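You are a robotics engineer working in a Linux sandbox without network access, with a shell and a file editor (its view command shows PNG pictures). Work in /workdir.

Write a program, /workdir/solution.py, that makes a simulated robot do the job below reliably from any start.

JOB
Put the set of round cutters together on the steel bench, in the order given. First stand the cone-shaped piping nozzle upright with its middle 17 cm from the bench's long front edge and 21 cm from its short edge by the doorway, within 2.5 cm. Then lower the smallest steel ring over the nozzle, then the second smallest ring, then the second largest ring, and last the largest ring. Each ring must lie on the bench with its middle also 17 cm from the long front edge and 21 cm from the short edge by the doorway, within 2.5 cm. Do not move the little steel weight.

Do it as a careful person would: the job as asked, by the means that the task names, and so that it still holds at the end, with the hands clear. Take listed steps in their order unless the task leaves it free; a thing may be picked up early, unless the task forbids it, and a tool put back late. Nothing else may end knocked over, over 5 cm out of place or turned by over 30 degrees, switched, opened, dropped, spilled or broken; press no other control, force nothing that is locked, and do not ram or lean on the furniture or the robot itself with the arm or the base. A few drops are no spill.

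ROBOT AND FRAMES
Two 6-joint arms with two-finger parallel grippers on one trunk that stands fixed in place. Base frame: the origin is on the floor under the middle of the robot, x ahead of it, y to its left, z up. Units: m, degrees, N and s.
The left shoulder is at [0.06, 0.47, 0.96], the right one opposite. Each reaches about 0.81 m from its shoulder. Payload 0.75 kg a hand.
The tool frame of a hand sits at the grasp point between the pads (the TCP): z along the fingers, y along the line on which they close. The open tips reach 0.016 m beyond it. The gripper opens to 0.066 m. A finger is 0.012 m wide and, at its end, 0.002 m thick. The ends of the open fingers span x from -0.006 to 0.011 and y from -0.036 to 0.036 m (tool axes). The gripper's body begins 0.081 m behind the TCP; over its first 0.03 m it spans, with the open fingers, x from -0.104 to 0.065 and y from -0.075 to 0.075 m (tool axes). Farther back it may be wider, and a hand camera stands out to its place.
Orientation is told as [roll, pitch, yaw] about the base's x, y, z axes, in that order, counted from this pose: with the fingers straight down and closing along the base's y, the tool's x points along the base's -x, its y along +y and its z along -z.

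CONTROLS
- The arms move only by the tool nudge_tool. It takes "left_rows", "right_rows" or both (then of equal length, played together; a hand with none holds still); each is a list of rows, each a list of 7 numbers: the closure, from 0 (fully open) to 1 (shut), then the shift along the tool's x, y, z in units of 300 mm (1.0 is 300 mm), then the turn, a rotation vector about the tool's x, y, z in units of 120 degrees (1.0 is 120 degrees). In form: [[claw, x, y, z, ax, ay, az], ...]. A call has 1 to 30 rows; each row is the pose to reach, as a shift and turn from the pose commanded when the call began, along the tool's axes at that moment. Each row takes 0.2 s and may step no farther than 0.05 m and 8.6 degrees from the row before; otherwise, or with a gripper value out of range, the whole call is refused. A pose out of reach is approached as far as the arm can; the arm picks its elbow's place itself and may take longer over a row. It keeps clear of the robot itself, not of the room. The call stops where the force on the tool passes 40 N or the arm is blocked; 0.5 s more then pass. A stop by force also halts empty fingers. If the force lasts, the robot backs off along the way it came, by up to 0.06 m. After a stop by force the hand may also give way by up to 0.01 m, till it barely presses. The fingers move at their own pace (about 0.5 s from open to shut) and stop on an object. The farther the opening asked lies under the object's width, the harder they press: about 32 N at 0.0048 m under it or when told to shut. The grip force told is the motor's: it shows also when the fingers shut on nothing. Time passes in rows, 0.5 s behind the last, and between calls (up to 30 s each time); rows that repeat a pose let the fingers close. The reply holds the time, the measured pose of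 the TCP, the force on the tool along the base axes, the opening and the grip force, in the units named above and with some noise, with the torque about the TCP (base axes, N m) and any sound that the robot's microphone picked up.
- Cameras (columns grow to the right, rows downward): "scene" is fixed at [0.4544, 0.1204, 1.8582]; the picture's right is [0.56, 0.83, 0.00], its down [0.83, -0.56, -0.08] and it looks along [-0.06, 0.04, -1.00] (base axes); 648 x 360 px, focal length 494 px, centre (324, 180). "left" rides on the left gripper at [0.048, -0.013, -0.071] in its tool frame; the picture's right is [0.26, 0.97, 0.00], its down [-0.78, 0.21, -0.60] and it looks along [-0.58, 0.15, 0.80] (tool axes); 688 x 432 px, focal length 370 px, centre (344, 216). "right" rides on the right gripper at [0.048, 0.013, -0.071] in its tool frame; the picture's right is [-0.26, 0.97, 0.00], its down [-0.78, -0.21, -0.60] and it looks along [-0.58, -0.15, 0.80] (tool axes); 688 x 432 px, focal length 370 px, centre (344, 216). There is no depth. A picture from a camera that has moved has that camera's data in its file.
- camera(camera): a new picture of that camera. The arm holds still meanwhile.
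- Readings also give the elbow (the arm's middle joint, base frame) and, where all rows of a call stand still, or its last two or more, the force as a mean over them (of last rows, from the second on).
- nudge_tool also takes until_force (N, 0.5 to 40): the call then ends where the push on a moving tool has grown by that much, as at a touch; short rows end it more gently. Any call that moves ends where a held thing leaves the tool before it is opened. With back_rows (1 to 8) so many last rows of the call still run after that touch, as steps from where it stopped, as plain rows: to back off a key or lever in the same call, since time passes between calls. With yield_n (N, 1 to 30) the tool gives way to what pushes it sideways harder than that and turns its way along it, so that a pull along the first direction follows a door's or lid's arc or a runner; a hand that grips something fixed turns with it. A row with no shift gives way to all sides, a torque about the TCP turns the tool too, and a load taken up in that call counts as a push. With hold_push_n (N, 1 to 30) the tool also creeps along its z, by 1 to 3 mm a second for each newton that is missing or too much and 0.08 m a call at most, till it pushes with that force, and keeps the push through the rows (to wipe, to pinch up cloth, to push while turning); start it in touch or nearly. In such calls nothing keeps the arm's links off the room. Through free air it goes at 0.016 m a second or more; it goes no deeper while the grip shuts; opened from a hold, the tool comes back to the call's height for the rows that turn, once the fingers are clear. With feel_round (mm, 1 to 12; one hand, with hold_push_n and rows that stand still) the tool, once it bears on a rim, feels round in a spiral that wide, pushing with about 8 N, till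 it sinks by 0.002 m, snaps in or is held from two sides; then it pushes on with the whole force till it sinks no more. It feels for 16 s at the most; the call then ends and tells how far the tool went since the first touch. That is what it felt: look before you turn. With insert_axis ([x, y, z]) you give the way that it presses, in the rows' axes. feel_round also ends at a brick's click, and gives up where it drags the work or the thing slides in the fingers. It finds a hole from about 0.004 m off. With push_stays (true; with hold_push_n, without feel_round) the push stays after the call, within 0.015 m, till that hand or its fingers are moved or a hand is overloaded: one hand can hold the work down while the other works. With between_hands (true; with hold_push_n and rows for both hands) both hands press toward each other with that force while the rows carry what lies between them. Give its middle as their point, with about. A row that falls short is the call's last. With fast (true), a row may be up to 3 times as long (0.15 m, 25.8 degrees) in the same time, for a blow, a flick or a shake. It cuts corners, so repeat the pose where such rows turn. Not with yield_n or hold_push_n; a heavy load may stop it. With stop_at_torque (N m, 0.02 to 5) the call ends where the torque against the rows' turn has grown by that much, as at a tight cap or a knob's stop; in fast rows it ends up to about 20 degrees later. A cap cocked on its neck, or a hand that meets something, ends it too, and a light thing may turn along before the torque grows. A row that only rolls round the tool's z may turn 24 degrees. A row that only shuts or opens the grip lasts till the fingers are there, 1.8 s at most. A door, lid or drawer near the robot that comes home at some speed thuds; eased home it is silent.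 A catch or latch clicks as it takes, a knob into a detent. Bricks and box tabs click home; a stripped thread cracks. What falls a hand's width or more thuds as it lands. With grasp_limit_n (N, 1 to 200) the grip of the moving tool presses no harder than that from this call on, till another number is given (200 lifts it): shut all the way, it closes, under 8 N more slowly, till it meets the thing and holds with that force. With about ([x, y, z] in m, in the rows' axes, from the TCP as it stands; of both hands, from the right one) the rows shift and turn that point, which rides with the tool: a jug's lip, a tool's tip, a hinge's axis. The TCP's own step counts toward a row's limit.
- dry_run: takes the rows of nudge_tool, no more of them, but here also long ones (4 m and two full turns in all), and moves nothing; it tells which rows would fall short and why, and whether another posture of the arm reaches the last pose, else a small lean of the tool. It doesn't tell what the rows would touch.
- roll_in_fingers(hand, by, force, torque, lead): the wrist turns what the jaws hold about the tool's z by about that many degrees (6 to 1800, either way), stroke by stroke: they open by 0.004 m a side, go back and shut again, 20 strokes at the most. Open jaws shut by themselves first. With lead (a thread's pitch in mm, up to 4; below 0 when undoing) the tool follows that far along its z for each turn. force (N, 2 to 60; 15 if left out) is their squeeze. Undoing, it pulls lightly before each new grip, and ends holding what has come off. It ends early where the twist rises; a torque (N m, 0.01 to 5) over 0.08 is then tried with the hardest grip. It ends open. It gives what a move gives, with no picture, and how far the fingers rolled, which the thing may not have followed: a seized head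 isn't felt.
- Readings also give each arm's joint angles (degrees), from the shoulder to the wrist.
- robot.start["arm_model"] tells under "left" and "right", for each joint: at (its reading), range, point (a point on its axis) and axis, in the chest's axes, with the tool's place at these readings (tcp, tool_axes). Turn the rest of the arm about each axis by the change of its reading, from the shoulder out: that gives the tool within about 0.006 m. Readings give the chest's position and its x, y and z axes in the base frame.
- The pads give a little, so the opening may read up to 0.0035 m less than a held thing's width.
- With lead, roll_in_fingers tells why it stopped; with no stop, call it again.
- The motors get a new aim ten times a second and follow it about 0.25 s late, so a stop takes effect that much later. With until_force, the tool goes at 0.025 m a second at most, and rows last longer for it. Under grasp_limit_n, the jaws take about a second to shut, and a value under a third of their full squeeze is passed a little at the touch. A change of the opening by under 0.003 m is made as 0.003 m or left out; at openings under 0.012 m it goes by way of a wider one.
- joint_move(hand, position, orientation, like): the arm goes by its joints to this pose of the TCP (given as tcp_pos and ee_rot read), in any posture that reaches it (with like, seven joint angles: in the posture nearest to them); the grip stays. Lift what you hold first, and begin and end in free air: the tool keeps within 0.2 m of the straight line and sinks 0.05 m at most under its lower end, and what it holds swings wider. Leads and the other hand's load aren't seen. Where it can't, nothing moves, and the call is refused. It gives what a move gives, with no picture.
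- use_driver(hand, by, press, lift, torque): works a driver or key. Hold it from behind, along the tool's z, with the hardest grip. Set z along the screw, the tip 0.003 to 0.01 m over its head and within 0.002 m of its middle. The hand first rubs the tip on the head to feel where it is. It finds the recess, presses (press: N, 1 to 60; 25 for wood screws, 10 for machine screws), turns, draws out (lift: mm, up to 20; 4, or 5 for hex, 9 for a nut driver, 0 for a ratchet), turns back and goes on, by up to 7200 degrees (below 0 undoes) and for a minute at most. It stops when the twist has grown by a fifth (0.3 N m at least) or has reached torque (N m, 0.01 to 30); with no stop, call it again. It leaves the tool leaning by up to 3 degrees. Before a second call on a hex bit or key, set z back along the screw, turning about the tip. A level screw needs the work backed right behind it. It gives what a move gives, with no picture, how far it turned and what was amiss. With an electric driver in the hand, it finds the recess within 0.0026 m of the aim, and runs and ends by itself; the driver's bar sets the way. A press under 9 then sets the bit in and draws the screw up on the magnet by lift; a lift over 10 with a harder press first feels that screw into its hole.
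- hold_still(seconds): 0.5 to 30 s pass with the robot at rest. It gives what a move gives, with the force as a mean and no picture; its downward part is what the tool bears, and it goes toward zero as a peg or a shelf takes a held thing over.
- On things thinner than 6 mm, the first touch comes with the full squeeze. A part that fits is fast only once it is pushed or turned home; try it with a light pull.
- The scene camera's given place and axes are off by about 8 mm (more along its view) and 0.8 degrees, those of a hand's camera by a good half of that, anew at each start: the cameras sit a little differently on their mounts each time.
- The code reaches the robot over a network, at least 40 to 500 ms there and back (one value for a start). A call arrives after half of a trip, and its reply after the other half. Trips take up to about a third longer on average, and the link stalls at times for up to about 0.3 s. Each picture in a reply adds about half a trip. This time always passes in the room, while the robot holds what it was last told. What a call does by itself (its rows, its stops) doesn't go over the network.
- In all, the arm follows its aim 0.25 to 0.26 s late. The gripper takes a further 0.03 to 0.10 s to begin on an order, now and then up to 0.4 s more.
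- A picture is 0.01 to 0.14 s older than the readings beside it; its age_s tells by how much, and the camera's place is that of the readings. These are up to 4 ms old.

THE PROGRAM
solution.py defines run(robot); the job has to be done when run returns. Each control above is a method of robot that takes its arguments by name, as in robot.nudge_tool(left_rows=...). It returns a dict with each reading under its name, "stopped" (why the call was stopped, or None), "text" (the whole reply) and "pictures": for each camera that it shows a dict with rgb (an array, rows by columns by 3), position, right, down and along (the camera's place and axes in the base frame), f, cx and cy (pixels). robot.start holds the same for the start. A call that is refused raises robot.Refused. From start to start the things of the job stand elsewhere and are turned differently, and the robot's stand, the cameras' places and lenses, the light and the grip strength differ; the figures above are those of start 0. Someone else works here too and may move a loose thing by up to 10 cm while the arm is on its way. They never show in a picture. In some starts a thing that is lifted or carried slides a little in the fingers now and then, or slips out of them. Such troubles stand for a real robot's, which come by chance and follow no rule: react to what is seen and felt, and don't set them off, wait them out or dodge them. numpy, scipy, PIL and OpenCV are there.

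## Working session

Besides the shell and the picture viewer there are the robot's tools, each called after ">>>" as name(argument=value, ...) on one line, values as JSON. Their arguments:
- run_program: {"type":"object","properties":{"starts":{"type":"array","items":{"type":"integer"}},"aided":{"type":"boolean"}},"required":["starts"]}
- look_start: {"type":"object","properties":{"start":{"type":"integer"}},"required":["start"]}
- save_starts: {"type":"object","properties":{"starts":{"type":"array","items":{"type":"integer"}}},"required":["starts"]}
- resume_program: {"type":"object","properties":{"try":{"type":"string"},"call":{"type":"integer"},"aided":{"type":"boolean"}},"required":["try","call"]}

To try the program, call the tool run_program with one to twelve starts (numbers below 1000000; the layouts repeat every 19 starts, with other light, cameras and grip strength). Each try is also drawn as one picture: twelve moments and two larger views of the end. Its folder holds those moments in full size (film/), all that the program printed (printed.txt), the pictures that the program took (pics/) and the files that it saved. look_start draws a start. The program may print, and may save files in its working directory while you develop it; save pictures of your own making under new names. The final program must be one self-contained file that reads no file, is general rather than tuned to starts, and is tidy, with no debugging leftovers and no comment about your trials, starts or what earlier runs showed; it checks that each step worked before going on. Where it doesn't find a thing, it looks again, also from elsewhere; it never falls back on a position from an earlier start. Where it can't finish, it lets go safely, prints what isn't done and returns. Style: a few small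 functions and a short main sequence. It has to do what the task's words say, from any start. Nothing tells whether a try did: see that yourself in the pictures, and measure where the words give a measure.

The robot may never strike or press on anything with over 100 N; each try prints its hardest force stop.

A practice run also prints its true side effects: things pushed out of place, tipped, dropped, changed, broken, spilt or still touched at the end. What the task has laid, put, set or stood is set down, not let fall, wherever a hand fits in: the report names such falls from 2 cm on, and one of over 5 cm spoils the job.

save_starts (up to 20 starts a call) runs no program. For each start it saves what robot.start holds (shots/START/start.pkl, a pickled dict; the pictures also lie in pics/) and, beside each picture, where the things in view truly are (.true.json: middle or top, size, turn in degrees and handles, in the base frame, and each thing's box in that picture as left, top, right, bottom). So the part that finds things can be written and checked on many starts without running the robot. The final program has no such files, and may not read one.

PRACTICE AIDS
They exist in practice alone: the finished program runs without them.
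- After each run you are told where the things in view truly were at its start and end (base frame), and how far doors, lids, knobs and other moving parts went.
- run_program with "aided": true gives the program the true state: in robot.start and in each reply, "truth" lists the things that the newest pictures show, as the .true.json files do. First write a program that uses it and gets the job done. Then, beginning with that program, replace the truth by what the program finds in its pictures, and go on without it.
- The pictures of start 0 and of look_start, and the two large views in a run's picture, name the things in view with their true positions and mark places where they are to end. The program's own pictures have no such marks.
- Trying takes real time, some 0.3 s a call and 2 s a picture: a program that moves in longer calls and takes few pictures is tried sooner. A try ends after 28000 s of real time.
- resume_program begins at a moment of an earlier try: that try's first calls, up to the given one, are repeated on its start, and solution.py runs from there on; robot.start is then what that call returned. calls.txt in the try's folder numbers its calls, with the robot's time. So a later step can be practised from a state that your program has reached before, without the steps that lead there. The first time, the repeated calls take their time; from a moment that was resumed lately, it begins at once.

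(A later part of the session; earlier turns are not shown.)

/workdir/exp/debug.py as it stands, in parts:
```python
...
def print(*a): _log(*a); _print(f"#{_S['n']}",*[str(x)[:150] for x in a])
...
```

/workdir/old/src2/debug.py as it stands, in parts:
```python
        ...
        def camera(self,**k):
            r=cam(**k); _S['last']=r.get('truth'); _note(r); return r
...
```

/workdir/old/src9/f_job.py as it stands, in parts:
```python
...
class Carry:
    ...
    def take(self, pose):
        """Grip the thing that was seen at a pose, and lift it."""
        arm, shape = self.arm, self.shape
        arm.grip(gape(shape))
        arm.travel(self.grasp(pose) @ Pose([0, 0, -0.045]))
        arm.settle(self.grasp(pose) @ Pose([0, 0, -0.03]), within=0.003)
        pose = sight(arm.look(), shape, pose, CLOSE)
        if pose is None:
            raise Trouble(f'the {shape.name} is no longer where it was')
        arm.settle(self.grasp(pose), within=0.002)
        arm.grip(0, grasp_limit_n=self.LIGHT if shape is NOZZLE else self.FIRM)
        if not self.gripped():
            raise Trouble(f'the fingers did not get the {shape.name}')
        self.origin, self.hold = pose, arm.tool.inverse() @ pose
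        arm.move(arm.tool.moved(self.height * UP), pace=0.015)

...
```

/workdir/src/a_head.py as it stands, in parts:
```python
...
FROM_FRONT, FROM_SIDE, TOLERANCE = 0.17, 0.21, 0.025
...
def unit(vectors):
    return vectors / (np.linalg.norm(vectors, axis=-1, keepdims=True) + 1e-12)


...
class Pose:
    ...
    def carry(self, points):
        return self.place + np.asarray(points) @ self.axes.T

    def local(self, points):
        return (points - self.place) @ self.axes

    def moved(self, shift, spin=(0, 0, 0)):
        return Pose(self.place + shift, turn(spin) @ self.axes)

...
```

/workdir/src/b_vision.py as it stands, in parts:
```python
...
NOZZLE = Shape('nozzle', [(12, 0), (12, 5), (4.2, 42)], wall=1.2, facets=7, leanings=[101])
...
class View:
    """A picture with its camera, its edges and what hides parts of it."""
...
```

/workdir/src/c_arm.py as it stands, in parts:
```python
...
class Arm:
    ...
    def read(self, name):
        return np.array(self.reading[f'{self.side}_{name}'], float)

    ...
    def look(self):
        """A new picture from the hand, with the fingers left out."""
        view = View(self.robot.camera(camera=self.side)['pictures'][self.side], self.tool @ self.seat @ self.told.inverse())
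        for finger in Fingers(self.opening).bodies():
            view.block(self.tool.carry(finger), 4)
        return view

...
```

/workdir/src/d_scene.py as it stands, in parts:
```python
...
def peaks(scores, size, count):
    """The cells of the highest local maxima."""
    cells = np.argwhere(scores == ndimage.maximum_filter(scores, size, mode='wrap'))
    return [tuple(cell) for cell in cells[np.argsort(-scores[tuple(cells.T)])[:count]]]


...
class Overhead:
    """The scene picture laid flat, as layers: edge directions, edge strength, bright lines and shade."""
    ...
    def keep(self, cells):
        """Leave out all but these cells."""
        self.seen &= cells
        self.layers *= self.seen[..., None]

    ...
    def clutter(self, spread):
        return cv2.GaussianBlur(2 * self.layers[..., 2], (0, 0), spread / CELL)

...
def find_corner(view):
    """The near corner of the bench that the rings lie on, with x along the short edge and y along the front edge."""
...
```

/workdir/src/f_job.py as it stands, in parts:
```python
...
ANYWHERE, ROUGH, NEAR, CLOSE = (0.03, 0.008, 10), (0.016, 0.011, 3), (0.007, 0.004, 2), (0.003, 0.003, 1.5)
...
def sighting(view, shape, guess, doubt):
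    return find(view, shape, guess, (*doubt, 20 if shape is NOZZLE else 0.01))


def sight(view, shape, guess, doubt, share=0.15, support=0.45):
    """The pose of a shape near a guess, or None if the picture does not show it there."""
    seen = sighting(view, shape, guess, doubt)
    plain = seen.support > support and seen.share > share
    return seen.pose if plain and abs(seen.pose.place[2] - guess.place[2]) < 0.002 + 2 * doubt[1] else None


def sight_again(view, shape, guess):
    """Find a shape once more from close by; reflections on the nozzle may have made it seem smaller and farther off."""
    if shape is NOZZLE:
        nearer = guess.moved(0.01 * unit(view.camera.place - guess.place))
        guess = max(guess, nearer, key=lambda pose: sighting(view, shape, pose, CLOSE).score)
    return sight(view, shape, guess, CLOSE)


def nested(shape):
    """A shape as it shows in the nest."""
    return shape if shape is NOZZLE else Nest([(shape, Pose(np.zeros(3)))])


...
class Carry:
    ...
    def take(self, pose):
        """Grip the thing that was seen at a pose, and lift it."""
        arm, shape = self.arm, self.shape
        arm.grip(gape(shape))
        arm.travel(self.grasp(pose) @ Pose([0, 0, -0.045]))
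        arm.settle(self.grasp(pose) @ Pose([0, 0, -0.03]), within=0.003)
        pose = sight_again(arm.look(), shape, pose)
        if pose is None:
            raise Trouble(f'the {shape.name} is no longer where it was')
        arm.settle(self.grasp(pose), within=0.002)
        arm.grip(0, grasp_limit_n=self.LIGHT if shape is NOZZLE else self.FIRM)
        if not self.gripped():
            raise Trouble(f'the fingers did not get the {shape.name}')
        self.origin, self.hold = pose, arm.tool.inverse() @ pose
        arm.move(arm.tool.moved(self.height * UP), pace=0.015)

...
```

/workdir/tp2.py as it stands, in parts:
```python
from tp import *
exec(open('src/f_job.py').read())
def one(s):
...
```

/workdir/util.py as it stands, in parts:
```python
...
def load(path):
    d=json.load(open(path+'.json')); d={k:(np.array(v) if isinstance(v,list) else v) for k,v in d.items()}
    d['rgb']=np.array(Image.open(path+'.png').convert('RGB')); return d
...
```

View /workdir/pics/a.png

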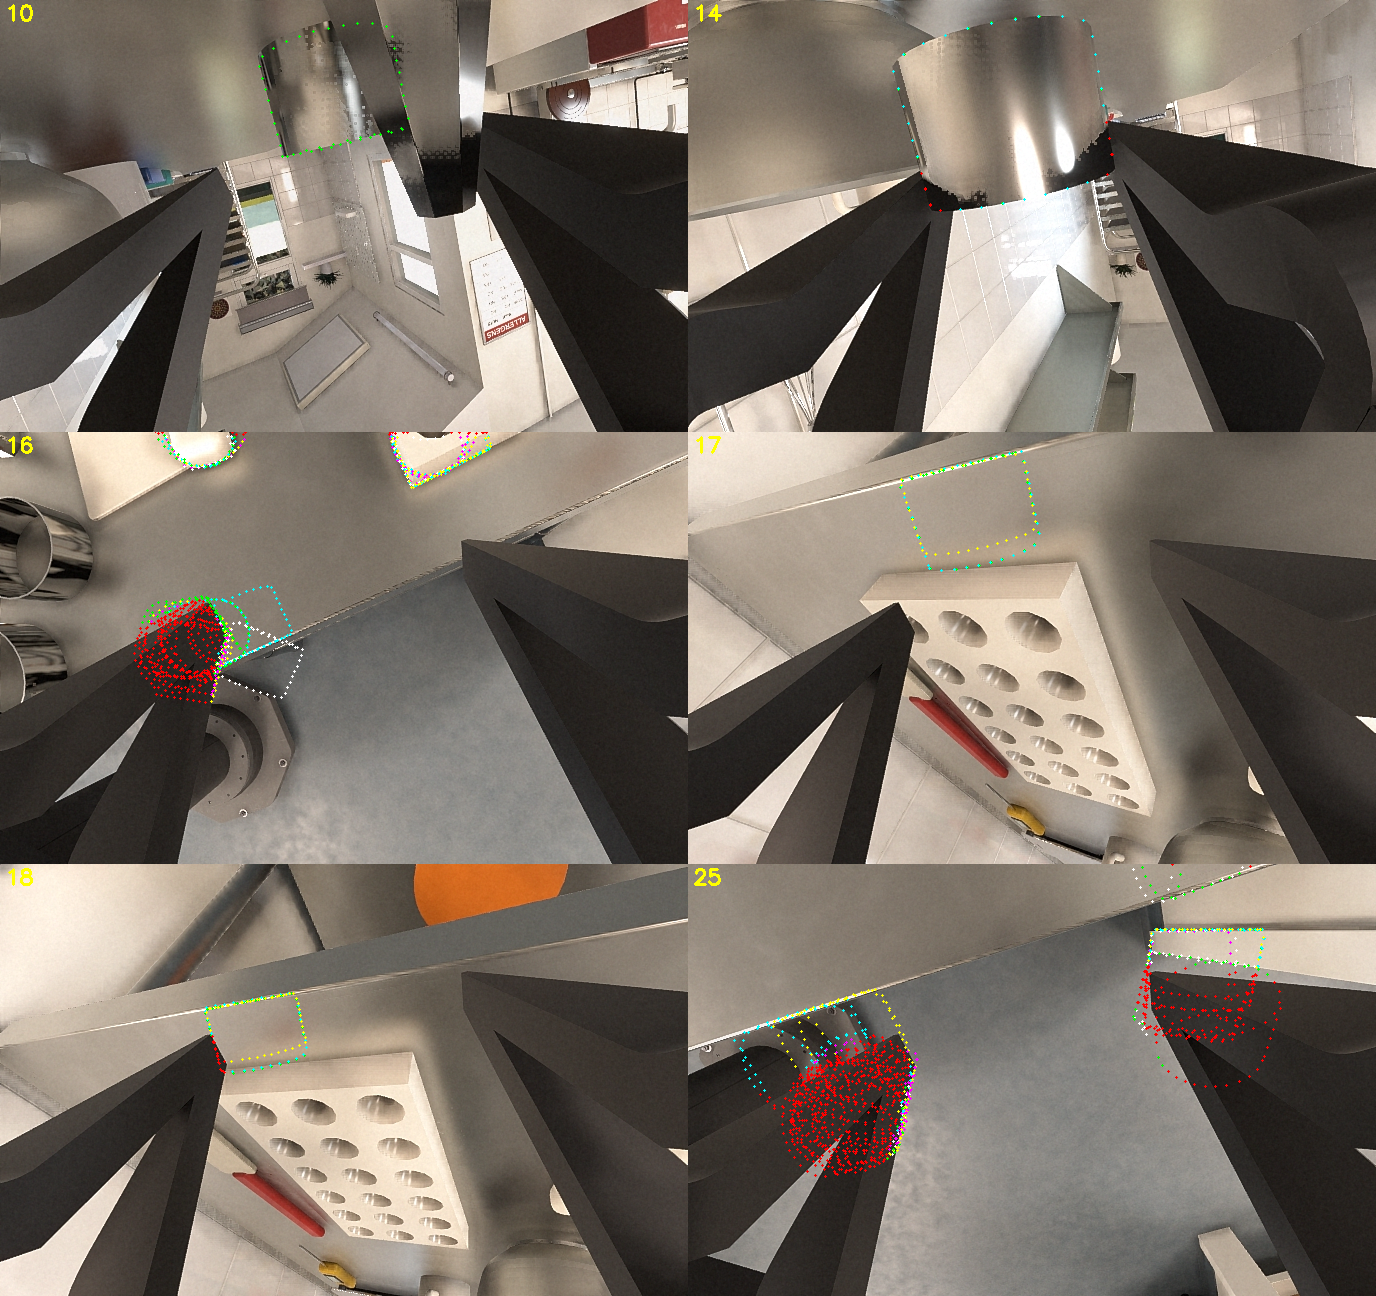

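View /workdir/runs/039_start43/film.png

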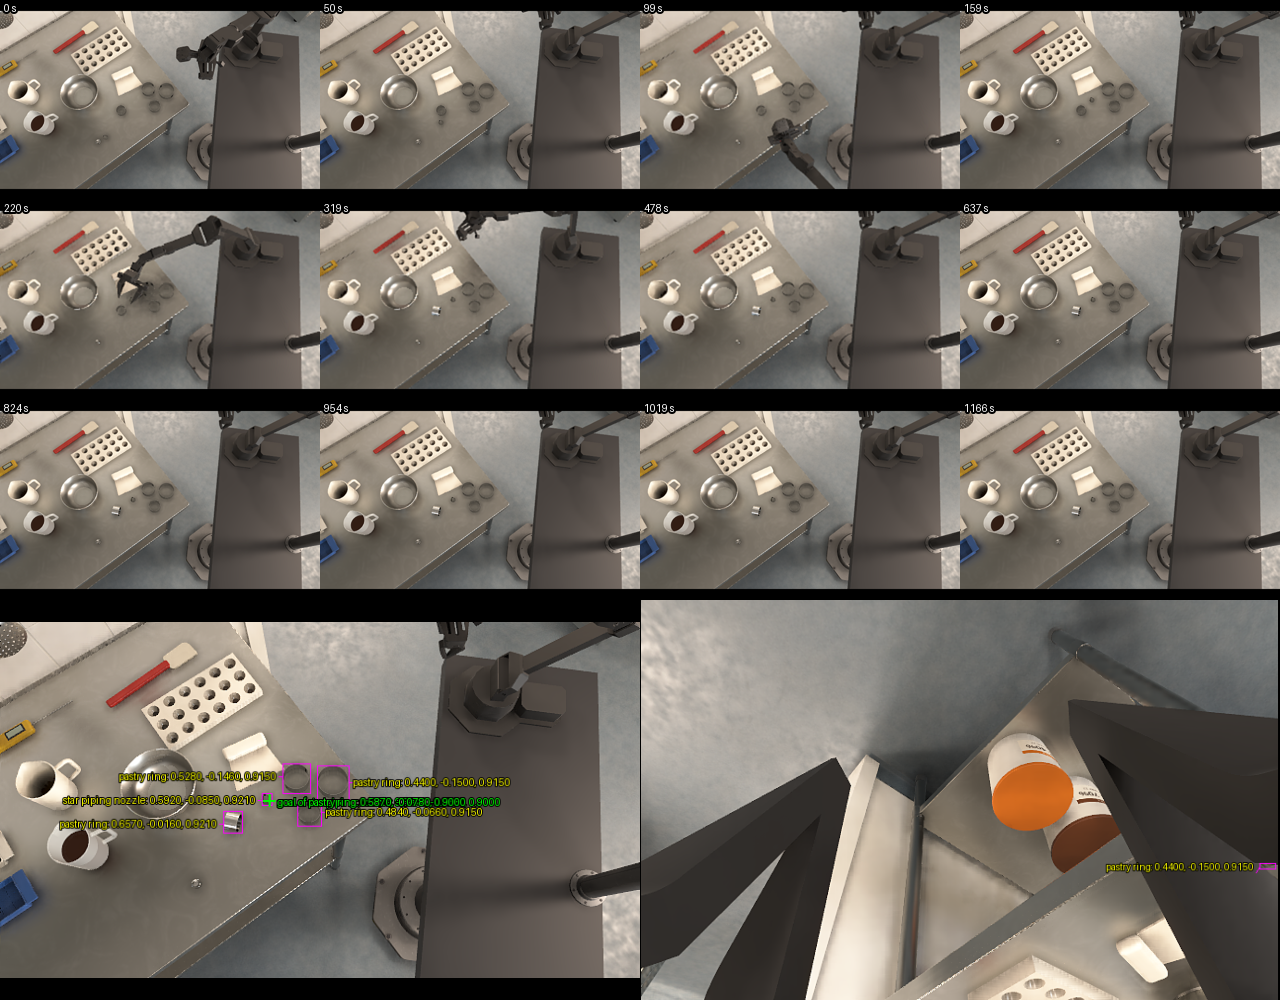

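```bash
cd /workdir; ls runs | tr '\n' ' '; echo; for d in runs/0[23]*; do n=$(grep -h "Trouble\|Not done" $d/printed.txt 2>/dev/null | sed 's/^#[0-9]* //' | cut -c1-90 | uniq -c | tr -s ' ' | tr '\n' '|' | cut -c1-400); [ -n "$n" ] && echo "$(basename $d): $n"; done
```

```text
002_start1 003_start0 004_start0 005_start0 005_start14 005_start5 006_start0 009_start13 009_start14 009_start2 009_start23 009_start42 009_start43 009_start44 009_start47 009_start49 009_start5 009_start52 009_start6 010_start0 011_start0 011_start19 012_start0 012_start19 013_start0 013_start19 014_start0 015_start1 015_start11 015_start4 015_start9 016_start0 016_start11 017_start0 017_start10 017_start2 017_start9 018_start14 018_start2 018_start5 018_start6 019_start2 019_start9 020_start1 020_start3 020_start4 020_start7 021_start11 021_start12 021_start13 021_start15 021_start16 021_start17 021_start18 021_start8 022_start11 023_start11 024_start11 025_start11 026_start11 026_start20 026_start21 026_start24 026_start25 026_start28 027_start11 028_start11 029_start11 030_start11 031_start11 032_start11 033_start24 034_start22 034_start26 034_start27 034_start29 034_start31 034_start32 035_start31 035_start33 035_start34 035_start35 035_start36 036_start60 036_start61 036_start62 036_start63 036_start64 036_start65 036_start66 036_start67 036_start68 036_start69 036_start70 036_start71 037_start71 037_start72 037_start73 037_start74 037_start75 037_start76 037_start77 037_start78 037_start79 037_start80 037_start81 037_start82 038_start73 038_start82 039_start24 039_start33 039_start43 039_start52 
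020_start3:  2 Trouble: the nozzle is not where it seemed to be|
020_start7:  2 Trouble: the left arm stopped in row 5 (left hand): the held thing left the tool; the comm|
021_start11:  1 Trouble: the fingers did not get the nozzle| 1 Trouble: the nozzle is not where it seemed to be| 1 Trouble: the nozzle is out of reach| 2 Trouble: the nozzle is not where it seemed to be| 2 Trouble: the nozzle is out of reach| 1 Trouble: the fingers did not get the nozzle| 1 Not done. Not seen in place: nozzle, 44 mm ring, 54 mm ring, 64 mm ring, 74 mm ring.|
021_start15:  1 Trouble: the left wrist does not turn that far|
026_start11:  1 Trouble: the left arm stopped in row 5 (left hand): the held thing left the tool; the comm| 1 Trouble: the nozzle is not where it seemed to be| 1 Trouble: the nozzle is out of reach| 1 Trouble: the nozzle is not where it seemed to be| 1 Trouble: the nozzle is out of reach| 1 Trouble: the nozzle is not where it seemed to be| 1 Trouble: the nozzle is out of reach| 1 Trouble: the nozzle is not whe
026_start21:  1 Trouble: the cameras differ on the place of the nozzle; looking again|
026_start24:  1 Trouble: the nozzle is no longer where it was| 1 Trouble: the right arm stopped in row 6 (right hand): the held thing left the tool; the co| 1 Trouble: the right arm stopped in row 8 (right hand): the held thing left the tool; the co| 2 Trouble: the fingers did not get the nozzle| 1 Not done. Not seen in place: 44 mm ring, 54 mm ring, 64 mm ring, 74 mm ring.|
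026_start25:  2 Trouble: the nozzle is not where it seemed to be|
033_start24:  1 Trouble: the left arm stopped in row 5 (left hand): the held thing left the tool; the comm| 1 Trouble: the right arm stopped in row 24 (right hand): the held thing left the tool; the c| 1 Trouble: the right arm stopped in row 24 (right hand): the force on the tool passed its li|
034_start22:  1 Trouble: the nozzle is no longer where it was| 1 Trouble: practice drop|
034_start26:  1 Trouble: practice drop| 1 Trouble: the fingers did not get the nozzle| 1 Trouble: practice drop|
034_start27:  1 Trouble: practice drop| 1 Trouble: the left arm stopped in row 9 (left hand): the held thing left the tool; the comm| 1 Trouble: the 54 mm ring has turned in the fingers| 1 Trouble: practice drop|
034_start29:  2 Trouble: practice drop|
034_start31:  1 Trouble: practice drop| 7 Trouble: the fingers did not get the 44 mm ring| 1 Trouble: the 44 mm ring is not where it seemed to be| 1 Trouble: the fingers did not get the 44 mm ring| 1 Trouble: the 44 mm ring is not where it seemed to be| 1 Trouble: the fingers did not get the 44 mm ring| 1 Not done. Not seen in place: 44 mm ring, 54 mm ring, 64 mm ring, 74 mm ring.|
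034_start32:  2 Trouble: practice drop| 1 Trouble: the nozzle is not seen in the hand| 1 Trouble: the right arm stopped in row 5 (right hand): the held thing left the tool; the co|
035_start31:  1 Trouble: practice drop| 1 Trouble: the 44 mm ring is no longer where it was| 1 Trouble: the 54 mm ring has turned in the fingers| 1 Trouble: practice drop|
035_start33:  1 Trouble: practice drop| 2 Trouble: the 44 mm ring has turned in the fingers| 1 Trouble: practice drop|
035_start34:  2 Trouble: practice drop|
035_start35:  1 Trouble: the 44 mm ring is no longer where it was| 2 Trouble: practice drop|
035_start36:  1 Trouble: practice drop| 1 Trouble: the 44 mm ring has turned in the fingers| 1 Trouble: practice drop| 1 Trouble: the left arm stopped in row 5 (left hand): the held thing left the tool; the comm|
036_start60:  1 Trouble: the cameras differ on the place of the nozzle; looking again| 1 Trouble: the nozzle is no longer where it was|
036_start61:  1 Trouble: the 44 mm ring is no longer where it was|
036_start63:  1 Trouble: the cameras differ on the place of the nozzle; looking again|
036_start67:  1 Trouble: the left arm stopped in row 5 (left hand): the held thing left the tool; the comm|
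036_start69:  1 Trouble: the 44 mm ring is no longer where it was|
036_start70:  1 Trouble: the 54 mm ring is no longer where it was| 1 Trouble: the right arm stopped in row 6 (right hand): the held thing left the tool; the co|
036_start71:  8 Trouble: the 64 mm ring is not where it seemed to be| 1 Trouble: the 54 mm ring is not in its place| 1 Trouble: the 74 mm ring is out of reach|
037_start71:  1 Trouble: the nozzle is no longer where it was| 5 Trouble: the nozzle is out of reach| 2 Trouble: the nozzle is not where it seemed to be| 3 Trouble: the nozzle is out of reach| 3 Trouble: the nozzle is not where it seemed to be| 1 Not done. Not seen in place: nozzle, 44 mm ring, 54 mm ring, 64 mm ring, 74 mm ring.|
037_start73:  2 Trouble: the fingers did not get the nozzle|
037_start76:  1 Trouble: the 54 mm ring is no longer where it was|
037_start77:  1 Trouble: the 74 mm ring is not in its place|
037_start81:  1 Trouble: the 44 mm ring is no longer where it was| 3 Trouble: the 44 mm ring is out of reach| 2 Trouble: the 44 mm ring is not where it seemed to be| 1 Trouble: the 44 mm ring is out of reach| 2 Trouble: the 44 mm ring is not where it seemed to be| 1 Trouble: the 44 mm ring is out of reach| 1 Not done. Not seen in place: 44 mm ring, 54 mm ring, 64 mm ring, 74 mm ring.|
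037_start82:  1 Trouble: the right arm stopped in row 4 (right hand): the force on the tool passed its lim|
038_start73:  1 Trouble: the fingers did not get the nozzle|
039_start33:  1 Trouble: the nozzle is no longer where it was|
039_start43:  1 Trouble: the nozzle is no longer where it was| 2 Trouble: the 44 mm ring is no longer where it was| 8 Trouble: the 44 mm ring is not where it seemed to be| 1 Trouble: the 44 mm ring is out of reach| 2 Trouble: the 44 mm ring is not where it seemed to be| 1 Not done. Not seen in place: nozzle, 44 mm ring, 54 mm ring, 64 mm ring, 74 mm ring.|
039_start52:  1 Trouble: the left arm stopped in row 6 (left hand): the held thing left the tool; the comm| 10 Trouble: the nozzle is out of reach| 1 Trouble: the nozzle is not where it seemed to be| 2 Trouble: the nozzle is out of reach| 1 Not done. Not seen in place: nozzle, 44 mm ring, 54 mm ring, 64 mm ring, 74 mm ring.|
```

```bash
cd /workdir; mkdir -p old/src10 && cp src/*.py old/src10/ && cp old/src9/c_arm.py old/src9/e_plan.py old/src9/f_job.py src/ && python - <<'E'
s=open('src/f_job.py').read()
s=s.replace('''def nested(shape):''','''def sight_again(view, shape, guess):
    """Find a shape once more from close by; reflections on the nozzle may have made it seem smaller and farther off."""
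    if shape is NOZZLE:
        nearer = guess.moved(0.01 * unit(view.camera.place - guess.place))
        guess = max(guess, nearer, key=lambda pose: sighting(view, shape, pose, CLOSE).score)
    return sight(view, shape, guess, CLOSE)


def nested(shape):''',1)
s=s.replace("pose = sight(arm.look(), shape, pose, CLOSE)","pose = sight_again(arm.look(), shape, pose)")
open('src/f_job.py','w').write(s)
E
diff -ru old/src9 src | head -40
for d in runs/02[6-9]* runs/03[0-5]* runs/039_start52; do [ -f $d/log.txt ] && grep -H "lean \(1[3-9]\|[2-9][0-9]\|1[0-9][0-9]\) \(inspect\|take\|sight_again\)" $d/log.txt | sed 's/runs.//; s/.log.txt://; s/d \[.*\] lean/lean/' ; done | cut -c1-110 | head -120
```

```text
diff -ru old/src9/f_job.py src/f_job.py
--- old/src9/f_job.py	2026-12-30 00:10:13.341129821 +0000
+++ src/f_job.py	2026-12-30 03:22:46.230150659 +0000
@@ -19,6 +19,14 @@
     return seen.pose if plain and abs(seen.pose.place[2] - guess.place[2]) < 0.002 + 2 * doubt[1] else None
 
 
+def sight_again(view, shape, guess):
+    """Find a shape once more from close by; reflections on the nozzle may have made it seem smaller and farther off."""
+    if shape is NOZZLE:
+        nearer = guess.moved(0.01 * unit(view.camera.place - guess.place))
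+        guess = max(guess, nearer, key=lambda pose: sighting(view, shape, pose, CLOSE).score)
+    return sight(view, shape, guess, CLOSE)
+
+
 def nested(shape):
     """A shape as it shows in the nest."""
     return shape if shape is NOZZLE else Nest([(shape, Pose(np.zeros(3)))])
@@ -148,7 +156,7 @@
         arm.grip(gape(shape))
         arm.travel(self.grasp(pose) @ Pose([0, 0, -0.045]))
         arm.settle(self.grasp(pose) @ Pose([0, 0, -0.03]), within=0.003)
-        pose = sight(arm.look(), shape, pose, CLOSE)
+        pose = sight_again(arm.look(), shape, pose)
         if pose is None:
             raise Trouble(f'the {shape.name} is no longer where it was')
         arm.settle(self.grasp(pose), within=0.002)
026_start24   pic24 nozzle sup 0.58 share 1.00 lean 100 inspect
026_start24   pic25 nozzle sup 0.59 share 0.88 lean 100 take
026_start24   pic26 nozzle sup 0.53 share 1.00 lean 103 inspect
026_start24   pic27 nozzle sup 0.66 share 1.00 lean 101 take
033_start24   pic1 nozzle sup 0.74 share 1.00 lean 100 inspect
033_start24   pic2 nozzle sup 0.66 share 1.00 lean 100 take
033_start24   pic5 nozzle sup 0.80 share 1.00 lean 103 inspect
033_start24   pic6 nozzle sup 0.75 share 1.00 lean 101 take
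033_start24   pic9 nozzle sup 0.79 share 1.00 lean 103 inspect
033_start24   pic10 nozzle sup 0.74 share 1.00 lean 105 take
033_start24   pic13 nozzle sup 0.72 share 1.00 lean 98 inspect
033_start24   pic14 nozzle sup 0.63 share 1.00 lean 98 take
033_start24   pic19 nozzle sup 0.86 share 1.00 lean 101 inspect
033_start24   pic20 nozzle sup 0.84 share 1.00 lean 101 take
033_start24   pic23 nozzle sup 0.66 share 1.00 lean 99 inspect
033_start24   pic24 nozzle sup 0.69 share 1.00 lean 99 take
033_start24   pic27 nozzle sup 0.70 share 1.00 lean 102 inspect
033_start24   pic28 nozzle sup 0.69 share 1.00 lean 101 take
034_start22   pic34 74 mm ring sup 0.87 share 1.00 lean 33 inspect
034_start22   pic35 74 mm ring sup 0.84 share 0.85 lean 33 take
034_start27   pic53 74 mm ring sup 0.70 share 1.00 lean 30 inspect
034_start27   pic54 74 mm ring sup 0.73 share 0.78 lean 30 take
034_start32   pic4 nozzle sup 0.74 share 1.00 lean 100 inspect
034_start32   pic5 nozzle sup 0.78 share 1.00 lean 100 take
034_start32   pic8 nozzle sup 0.71 share 1.00 lean 101 inspect
034_start32   pic9 nozzle sup 0.76 share 1.00 lean 103 take
034_start32   pic21 nozzle sup 0.77 share 1.00 lean 103 inspect
034_start32   pic22 nozzle sup 0.50 share 1.00 lean 103 take
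034_start32   pic28 nozzle sup 0.77 share 1.00 lean 103 inspect
034_start32   pic29 nozzle sup 0.81 share 1.00 lean 102 take
034_start32   pic32 nozzle sup 0.83 share 1.00 lean 100 inspect
034_start32   pic33 nozzle sup 0.74 share 1.00 lean 101 take
034_start32   pic36 nozzle sup 0.76 share 1.00 lean 101 inspect
034_start32   pic37 nozzle sup 0.80 share 1.00 lean 101 take
035_start33   pic9 44 mm ring sup 0.71 share 1.00 lean 89 inspect
035_start33   pic10 44 mm ring sup 0.67 share 1.00 lean 89 inspect
035_start33   pic12 44 mm ring sup 0.68 share 1.00 lean 89 take
035_start33   pic16 44 mm ring sup 0.72 share 1.00 lean 89 inspect
035_start33   pic17 44 mm ring sup 0.66 share 1.00 lean 89 inspect
035_start33   pic19 44 mm ring sup 0.70 share 1.00 lean 89 take
035_start33   pic23 44 mm ring sup 0.69 share 0.85 lean 90 inspect
035_start33   pic24 44 mm ring sup 0.71 share 0.94 lean 90 inspect
035_start33   pic26 44 mm ring sup 0.67 share 1.00 lean 90 take
035_start36   pic8 44 mm ring sup 0.71 share 1.00 lean 90 inspect
035_start36   pic9 44 mm ring sup 0.76 share 1.00 lean 91 take
035_start36   pic12 44 mm ring sup 0.73 share 1.00 lean 91 inspect
035_start36   pic14 44 mm ring sup 0.76 share 1.00 lean 92 take
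035_start36   pic18 44 mm ring sup 0.79 share 1.00 lean 90 inspect
035_start36   pic19 44 mm ring sup 0.76 share 0.92 lean 90 take
```

```bash
cd /workdir; export OMP_NUM_THREADS=1 OPENBLAS_NUM_THREADS=1; cat util.py | head -40; cat > tar.py <<'E'
import sys,glob
from util import *
exec(''.join(open(f).read() for f in sorted(glob.glob('src/[a-f]_*.py'))))
np.set_printoptions(precision=2,suppress=True,linewidth=200)
for run in sys.argv[1:]:
    fs=sorted(glob.glob(f'runs/{run}/pics/*_scene.png'))
    vs=[View(load(f[:-4])) for f in fs]
    vs,fs=vs[1:],fs[1:]
    corner=find_corner(vs[0]); goal=corner.carry([FROM_FRONT,FROM_SIDE,0]); first=Overhead(vs[0],goal)
    print(run)
    for f,v in list(zip(fs,vs))[1:9]:
        top=Overhead(v,goal); top.keep((corner.local(top.grid)[..., :2] > 0.008).all(2))
        gain=(top.clutter(.012)-first.clutter(.012))*first.seen-top.remoteness
        print('  ',f[-13:-10],[((top.grid[c][:2]*1000).round().astype(int).tolist(),round(float(gain[c]),2)) for c in peaks(gain,35,4)])
E
python tar.py 039_start43 039_start52 035_start33 035_start36 033_start24 026_start11 036_start71
```

```text
import json,pickle,numpy as np,cv2
from PIL import Image
def load(path):
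    d=json.load(open(path+'.json')); d={k:(np.array(v) if isinstance(v,list) else v) for k,v in d.items()}
    d['rgb']=np.array(Image.open(path+'.png').convert('RGB')); return d
def start(s): return pickle.load(open(f'shots/{s}/start.pkl','rb'))
def truth(s):
    T={}
    for c in ['left','right','scene']:
        for o in json.load(open(f'shots/{s}/pics/000_{c}.true.json'))['things']:
            n=o['name']
            if n=='pastry ring': n='r%d'%round(o['size'][0]*1000)
            T[n]=o
    return T
def proj(p,X):
    d=np.asarray(X)-p['position']; z=d@p['along']
    return np.stack([p['cx']+p['f']*(d@p['right'])/z,p['cy']+p['f']*(d@p['down'])/z],-1)
def back(p,uv,z):
    uv=np.asarray(uv,float); r=p['along']+((uv[...,0:1]-p['cx'])*p['right']+(uv[...,1:2]-p['cy'])*p['down'])/p['f']
    return p['position']+r*((z-p['position'][2])/r[...,2:3])
def save(path,im,s=1):
    if s!=1: im=cv2.resize(im,None,fx=s,fy=s,interpolation=cv2.INTER_CUBIC)
    Image.fromarray(im).save(path)
def top(p,x0,x1,y0,y1,z,res):
    xs=np.arange(x1,x0,-res); ys=np.arange(y1,y0,-res)
    X=np.stack(np.meshgrid(xs,ys,indexing='ij')+(np.full((len(xs),len(ys)),z),),-1)
    uv=(proj(p,X)-0.5).astype(np.float32)
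    return cv2.remap(p['rgb'],uv[...,0],uv[...,1],cv2.INTER_CUBIC)
def corner_of(b):
    a=np.radians(b['yaw']); ex=np.array([np.cos(a),np.sin(a)]); ey=np.array([-ex[1],ex[0]])
    c=np.array(b['top'][:2])-.4*ex-.77*ey; return c,ey,ex
CORN={0:(.212,.141,-45),1:(.212,.141,-45),2:(.25,.1,-90),3:(.177,.176,-45),4:(.25,.1,-90),5:(.318,-.106,-45),6:(.3,.15,-90),7:(.177,.106,-45),8:(.212,.141,-45),9:(.2,-.05,-90),10:(.248,.106,-45),11:(.283,.071,-45),12:(.212,.141,-45),13:(.2,-.1,-90),14:(.3,.15,-90),15:(.3,.05,0),16:(.283,.141,-45),17:(.248,.106,-45),18:(.283,.141,-45)}
def layout(s):
    T={}
    for k in range(s%19,60,19): T.update(truth(k))
    x,y,a=CORN[s%19]; a=np.radians(a); ex=np.array([np.cos(a),np.sin(a),0]); ey=np.array([-ex[1],ex[0],0]); c=np.array([x,y,.9])
    return T,c,ex,ey
039_start43
   018 [([630, 42], 0.38), ([532, 50], 0.02), ([816, -132], 0.02), ([746, 98], 0.01)]
   047 [([542, 24], 0.37), ([466, -124], 0.02), ([806, 20], 0.02), ([468, -54], 0.02)]
   073 [([600, -74], 0.47), ([468, -56], 0.03), ([798, -122], 0.02), ([754, -50], 0.02)]
   089 [([600, -74], 0.47), ([486, -198], 0.02), ([458, -126], 0.02), ([762, -78], 0.02)]
   116 [([594, -76], 0.47), ([668, 0], 0.43), ([470, -56], 0.02), ([550, 34], 0.02)]
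   142 [([594, -76], 0.47), ([668, -2], 0.43), ([470, -72], 0.02), ([816, 10], 0.01)]
   157 [([594, -76], 0.47), ([668, -2], 0.44), ([832, -102], 0.02), ([592, 98], 0.02)]
   169 [([594, -74], 0.48), ([668, 0], 0.43), ([620, 96], 0.02), ([472, -68], 0.02)]
039_start52
   023 [([750, 108], 0.66), ([414, -114], 0.03), ([352, -52], 0.02), ([456, 70], 0.02)]
   032 [([750, 108], 0.65), ([690, -106], 0.02), ([412, -118], 0.02), ([466, -38], 0.02)]
   033 [([750, 108], 0.66), ([668, -110], 0.02), ([562, -106], 0.02), ([468, -30], 0.02)]
   034 [([750, 108], 0.66), ([412, -114], 0.03), ([742, -36], 0.02), ([660, -110], 0.02)]
   040 [([750, 108], 0.66), ([456, -132], 0.02), ([414, -114], 0.02), ([748, -38], 0.02)]
   041 [([750, 108], 0.65), ([438, -144], 0.03), ([358, -58], 0.02), ([700, -72], 0.02)]
   042 [([750, 108], 0.66), ([414, -114], 0.03), ([650, -240], 0.02), ([468, -20], 0.02)]
   048 [([750, 108], 0.65), ([424, -32], 0.03), ([446, -138], 0.03), ([736, -64], 0.02)]
035_start33
   034 [([514, -20], 0.38), ([410, -22], 0.07), ([452, 12], 0.07), ([564, -90], 0.01)]
   066 [([570, -118], 0.78), ([514, -20], 0.39), ([450, 12], 0.08), ([462, -114], 0.01)]
   110 [([572, -120], 0.77), ([514, -20], 0.37), ([408, -22], 0.08), ([450, 12], 0.07)]
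   150 [([576, -124], 0.78), ([514, -20], 0.38), ([452, 10], 0.09), ([410, -22], 0.07)]
   206 [([512, -16], 0.61), ([410, -22], 0.08), ([622, 106], 0.02), ([648, 56], 0.01)]
   231 [([518, -16], 0.65), ([378, 96], 0.02), ([656, 54], 0.01), ([412, -74], 0.01)]
   262 [([512, -12], 0.72), ([762, -2], 0.02), ([422, -188], 0.02), ([360, -58], 0.01)]
   315 [([532, -34], 0.72), ([478, -152], 0.03), ([550, -170], 0.03), ([760, 2], 0.01)]
035_start36
   029 [([524, 136], 0.39), ([354, 70], 0.03), ([754, 98], 0.02), ([404, 56], 0.02)]
   060 [([536, 208], 0.67), ([524, 136], 0.39), ([398, 58], 0.04), ([410, 116], 0.03)]
   084 [([442, 204], 0.74), ([524, 136], 0.39), ([374, 102], 0.02), ([658, 346], 0.02)]
   119 [([442, 204], 0.74), ([524, 136], 0.39), ([418, 40], 0.02), ([658, 334], 0.02)]
   143 [([524, 136], 0.39), ([482, 244], 0.1), ([526, 278], 0.08), ([654, 352], 0.02)]
   181 [([522, 134], 0.64), ([402, 62], 0.02), ([354, 130], 0.02), ([762, 100], 0.02)]
   219 [([518, 124], 0.74), ([374, 76], 0.03), ([662, 338], 0.02), ([752, 244], 0.02)]
   240 [([516, 120], 0.77), ([402, 48], 0.03), ([652, 350], 0.02), ([606, 36], 0.02)]
033_start24
   249 [([538, -42], 0.08), ([524, -182], 0.03), ([794, -104], 0.03), ([480, -64], 0.03)]
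   274 [([542, -40], 0.17), ([526, -182], 0.02), ([772, -4], 0.01), ([470, -128], 0.01)]
   303 [([566, 54], 0.44), ([520, -182], 0.03), ([702, 132], 0.03), ([458, -70], 0.02)]
   319 [([580, -10], 0.65), ([522, -180], 0.02), ([522, -106], 0.02), ([700, 134], 0.02)]
   345 [([566, -40], 0.52), ([794, -108], 0.02), ([700, 134], 0.02), ([426, -166], 0.01)]
   372 [([606, -38], 0.64), ([774, -16], 0.02), ([792, -108], 0.02), ([700, 130], 0.02)]
   399 [([698, 130], 0.02), ([432, -170], 0.02), ([540, -256], 0.02), ([524, -184], 0.02)]
   421 [([586, -86], 0.48), ([524, -178], 0.03), ([698, 132], 0.02), ([796, -110], 0.02)]
026_start11
   023 [([422, 4], 0.03), ([460, 124], 0.03), ([722, 112], 0.03), ([532, 48], 0.03)]
   032 [([430, 4], 0.03), ([394, 104], 0.02), ([444, 148], 0.02), ([608, 94], 0.02)]
   033 [([458, 126], 0.02), ([498, -36], 0.02), ([430, 12], 0.02), ([456, 52], 0.02)]
   042 [([506, -40], 0.03), ([388, 92], 0.03), ([614, -28], 0.02), ([434, 82], 0.02)]
   043 [([452, 128], 0.04), ([620, 134], 0.03), ([506, -44], 0.03), ([524, 200], 0.02)]
   052 [([434, -8], 0.03), ([612, -30], 0.02), ([506, -26], 0.02), ([622, 282], 0.02)]
   053 [([480, 20], 0.03), ([650, 186], 0.03), ([428, 4], 0.02), ([616, -26], 0.02)]
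036_start71
   031 [([514, -32], 0.28), ([344, -108], 0.04), ([622, 36], 0.03), ([582, -236], 0.03)]
   074 [([518, -34], 0.58), ([336, -558], 0.12), ([566, -250], 0.06), ([344, -630], 0.05)]
   115 [([518, -36], 0.64), ([332, -558], 0.07), ([344, -630], 0.07), ([354, -2], 0.03)]
   128 [([516, -36], 0.64), ([346, -564], 0.06), ([422, -92], 0.04), ([550, -258], 0.03)]
   136 [([518, -38], 0.63), ([634, 12], 0.03), ([692, -226], 0.03), ([542, -150], 0.03)]
   147 [([516, -36], 0.62), ([552, -166], 0.03), ([348, 36], 0.03), ([550, -260], 0.03)]
   154 [([516, -36], 0.64), ([552, -160], 0.04), ([544, -262], 0.03), ([628, -234], 0.03)]
   170 [([516, -38], 0.63), ([354, -10], 0.04), ([566, -246], 0.03), ([458, 40], 0.03)]
```

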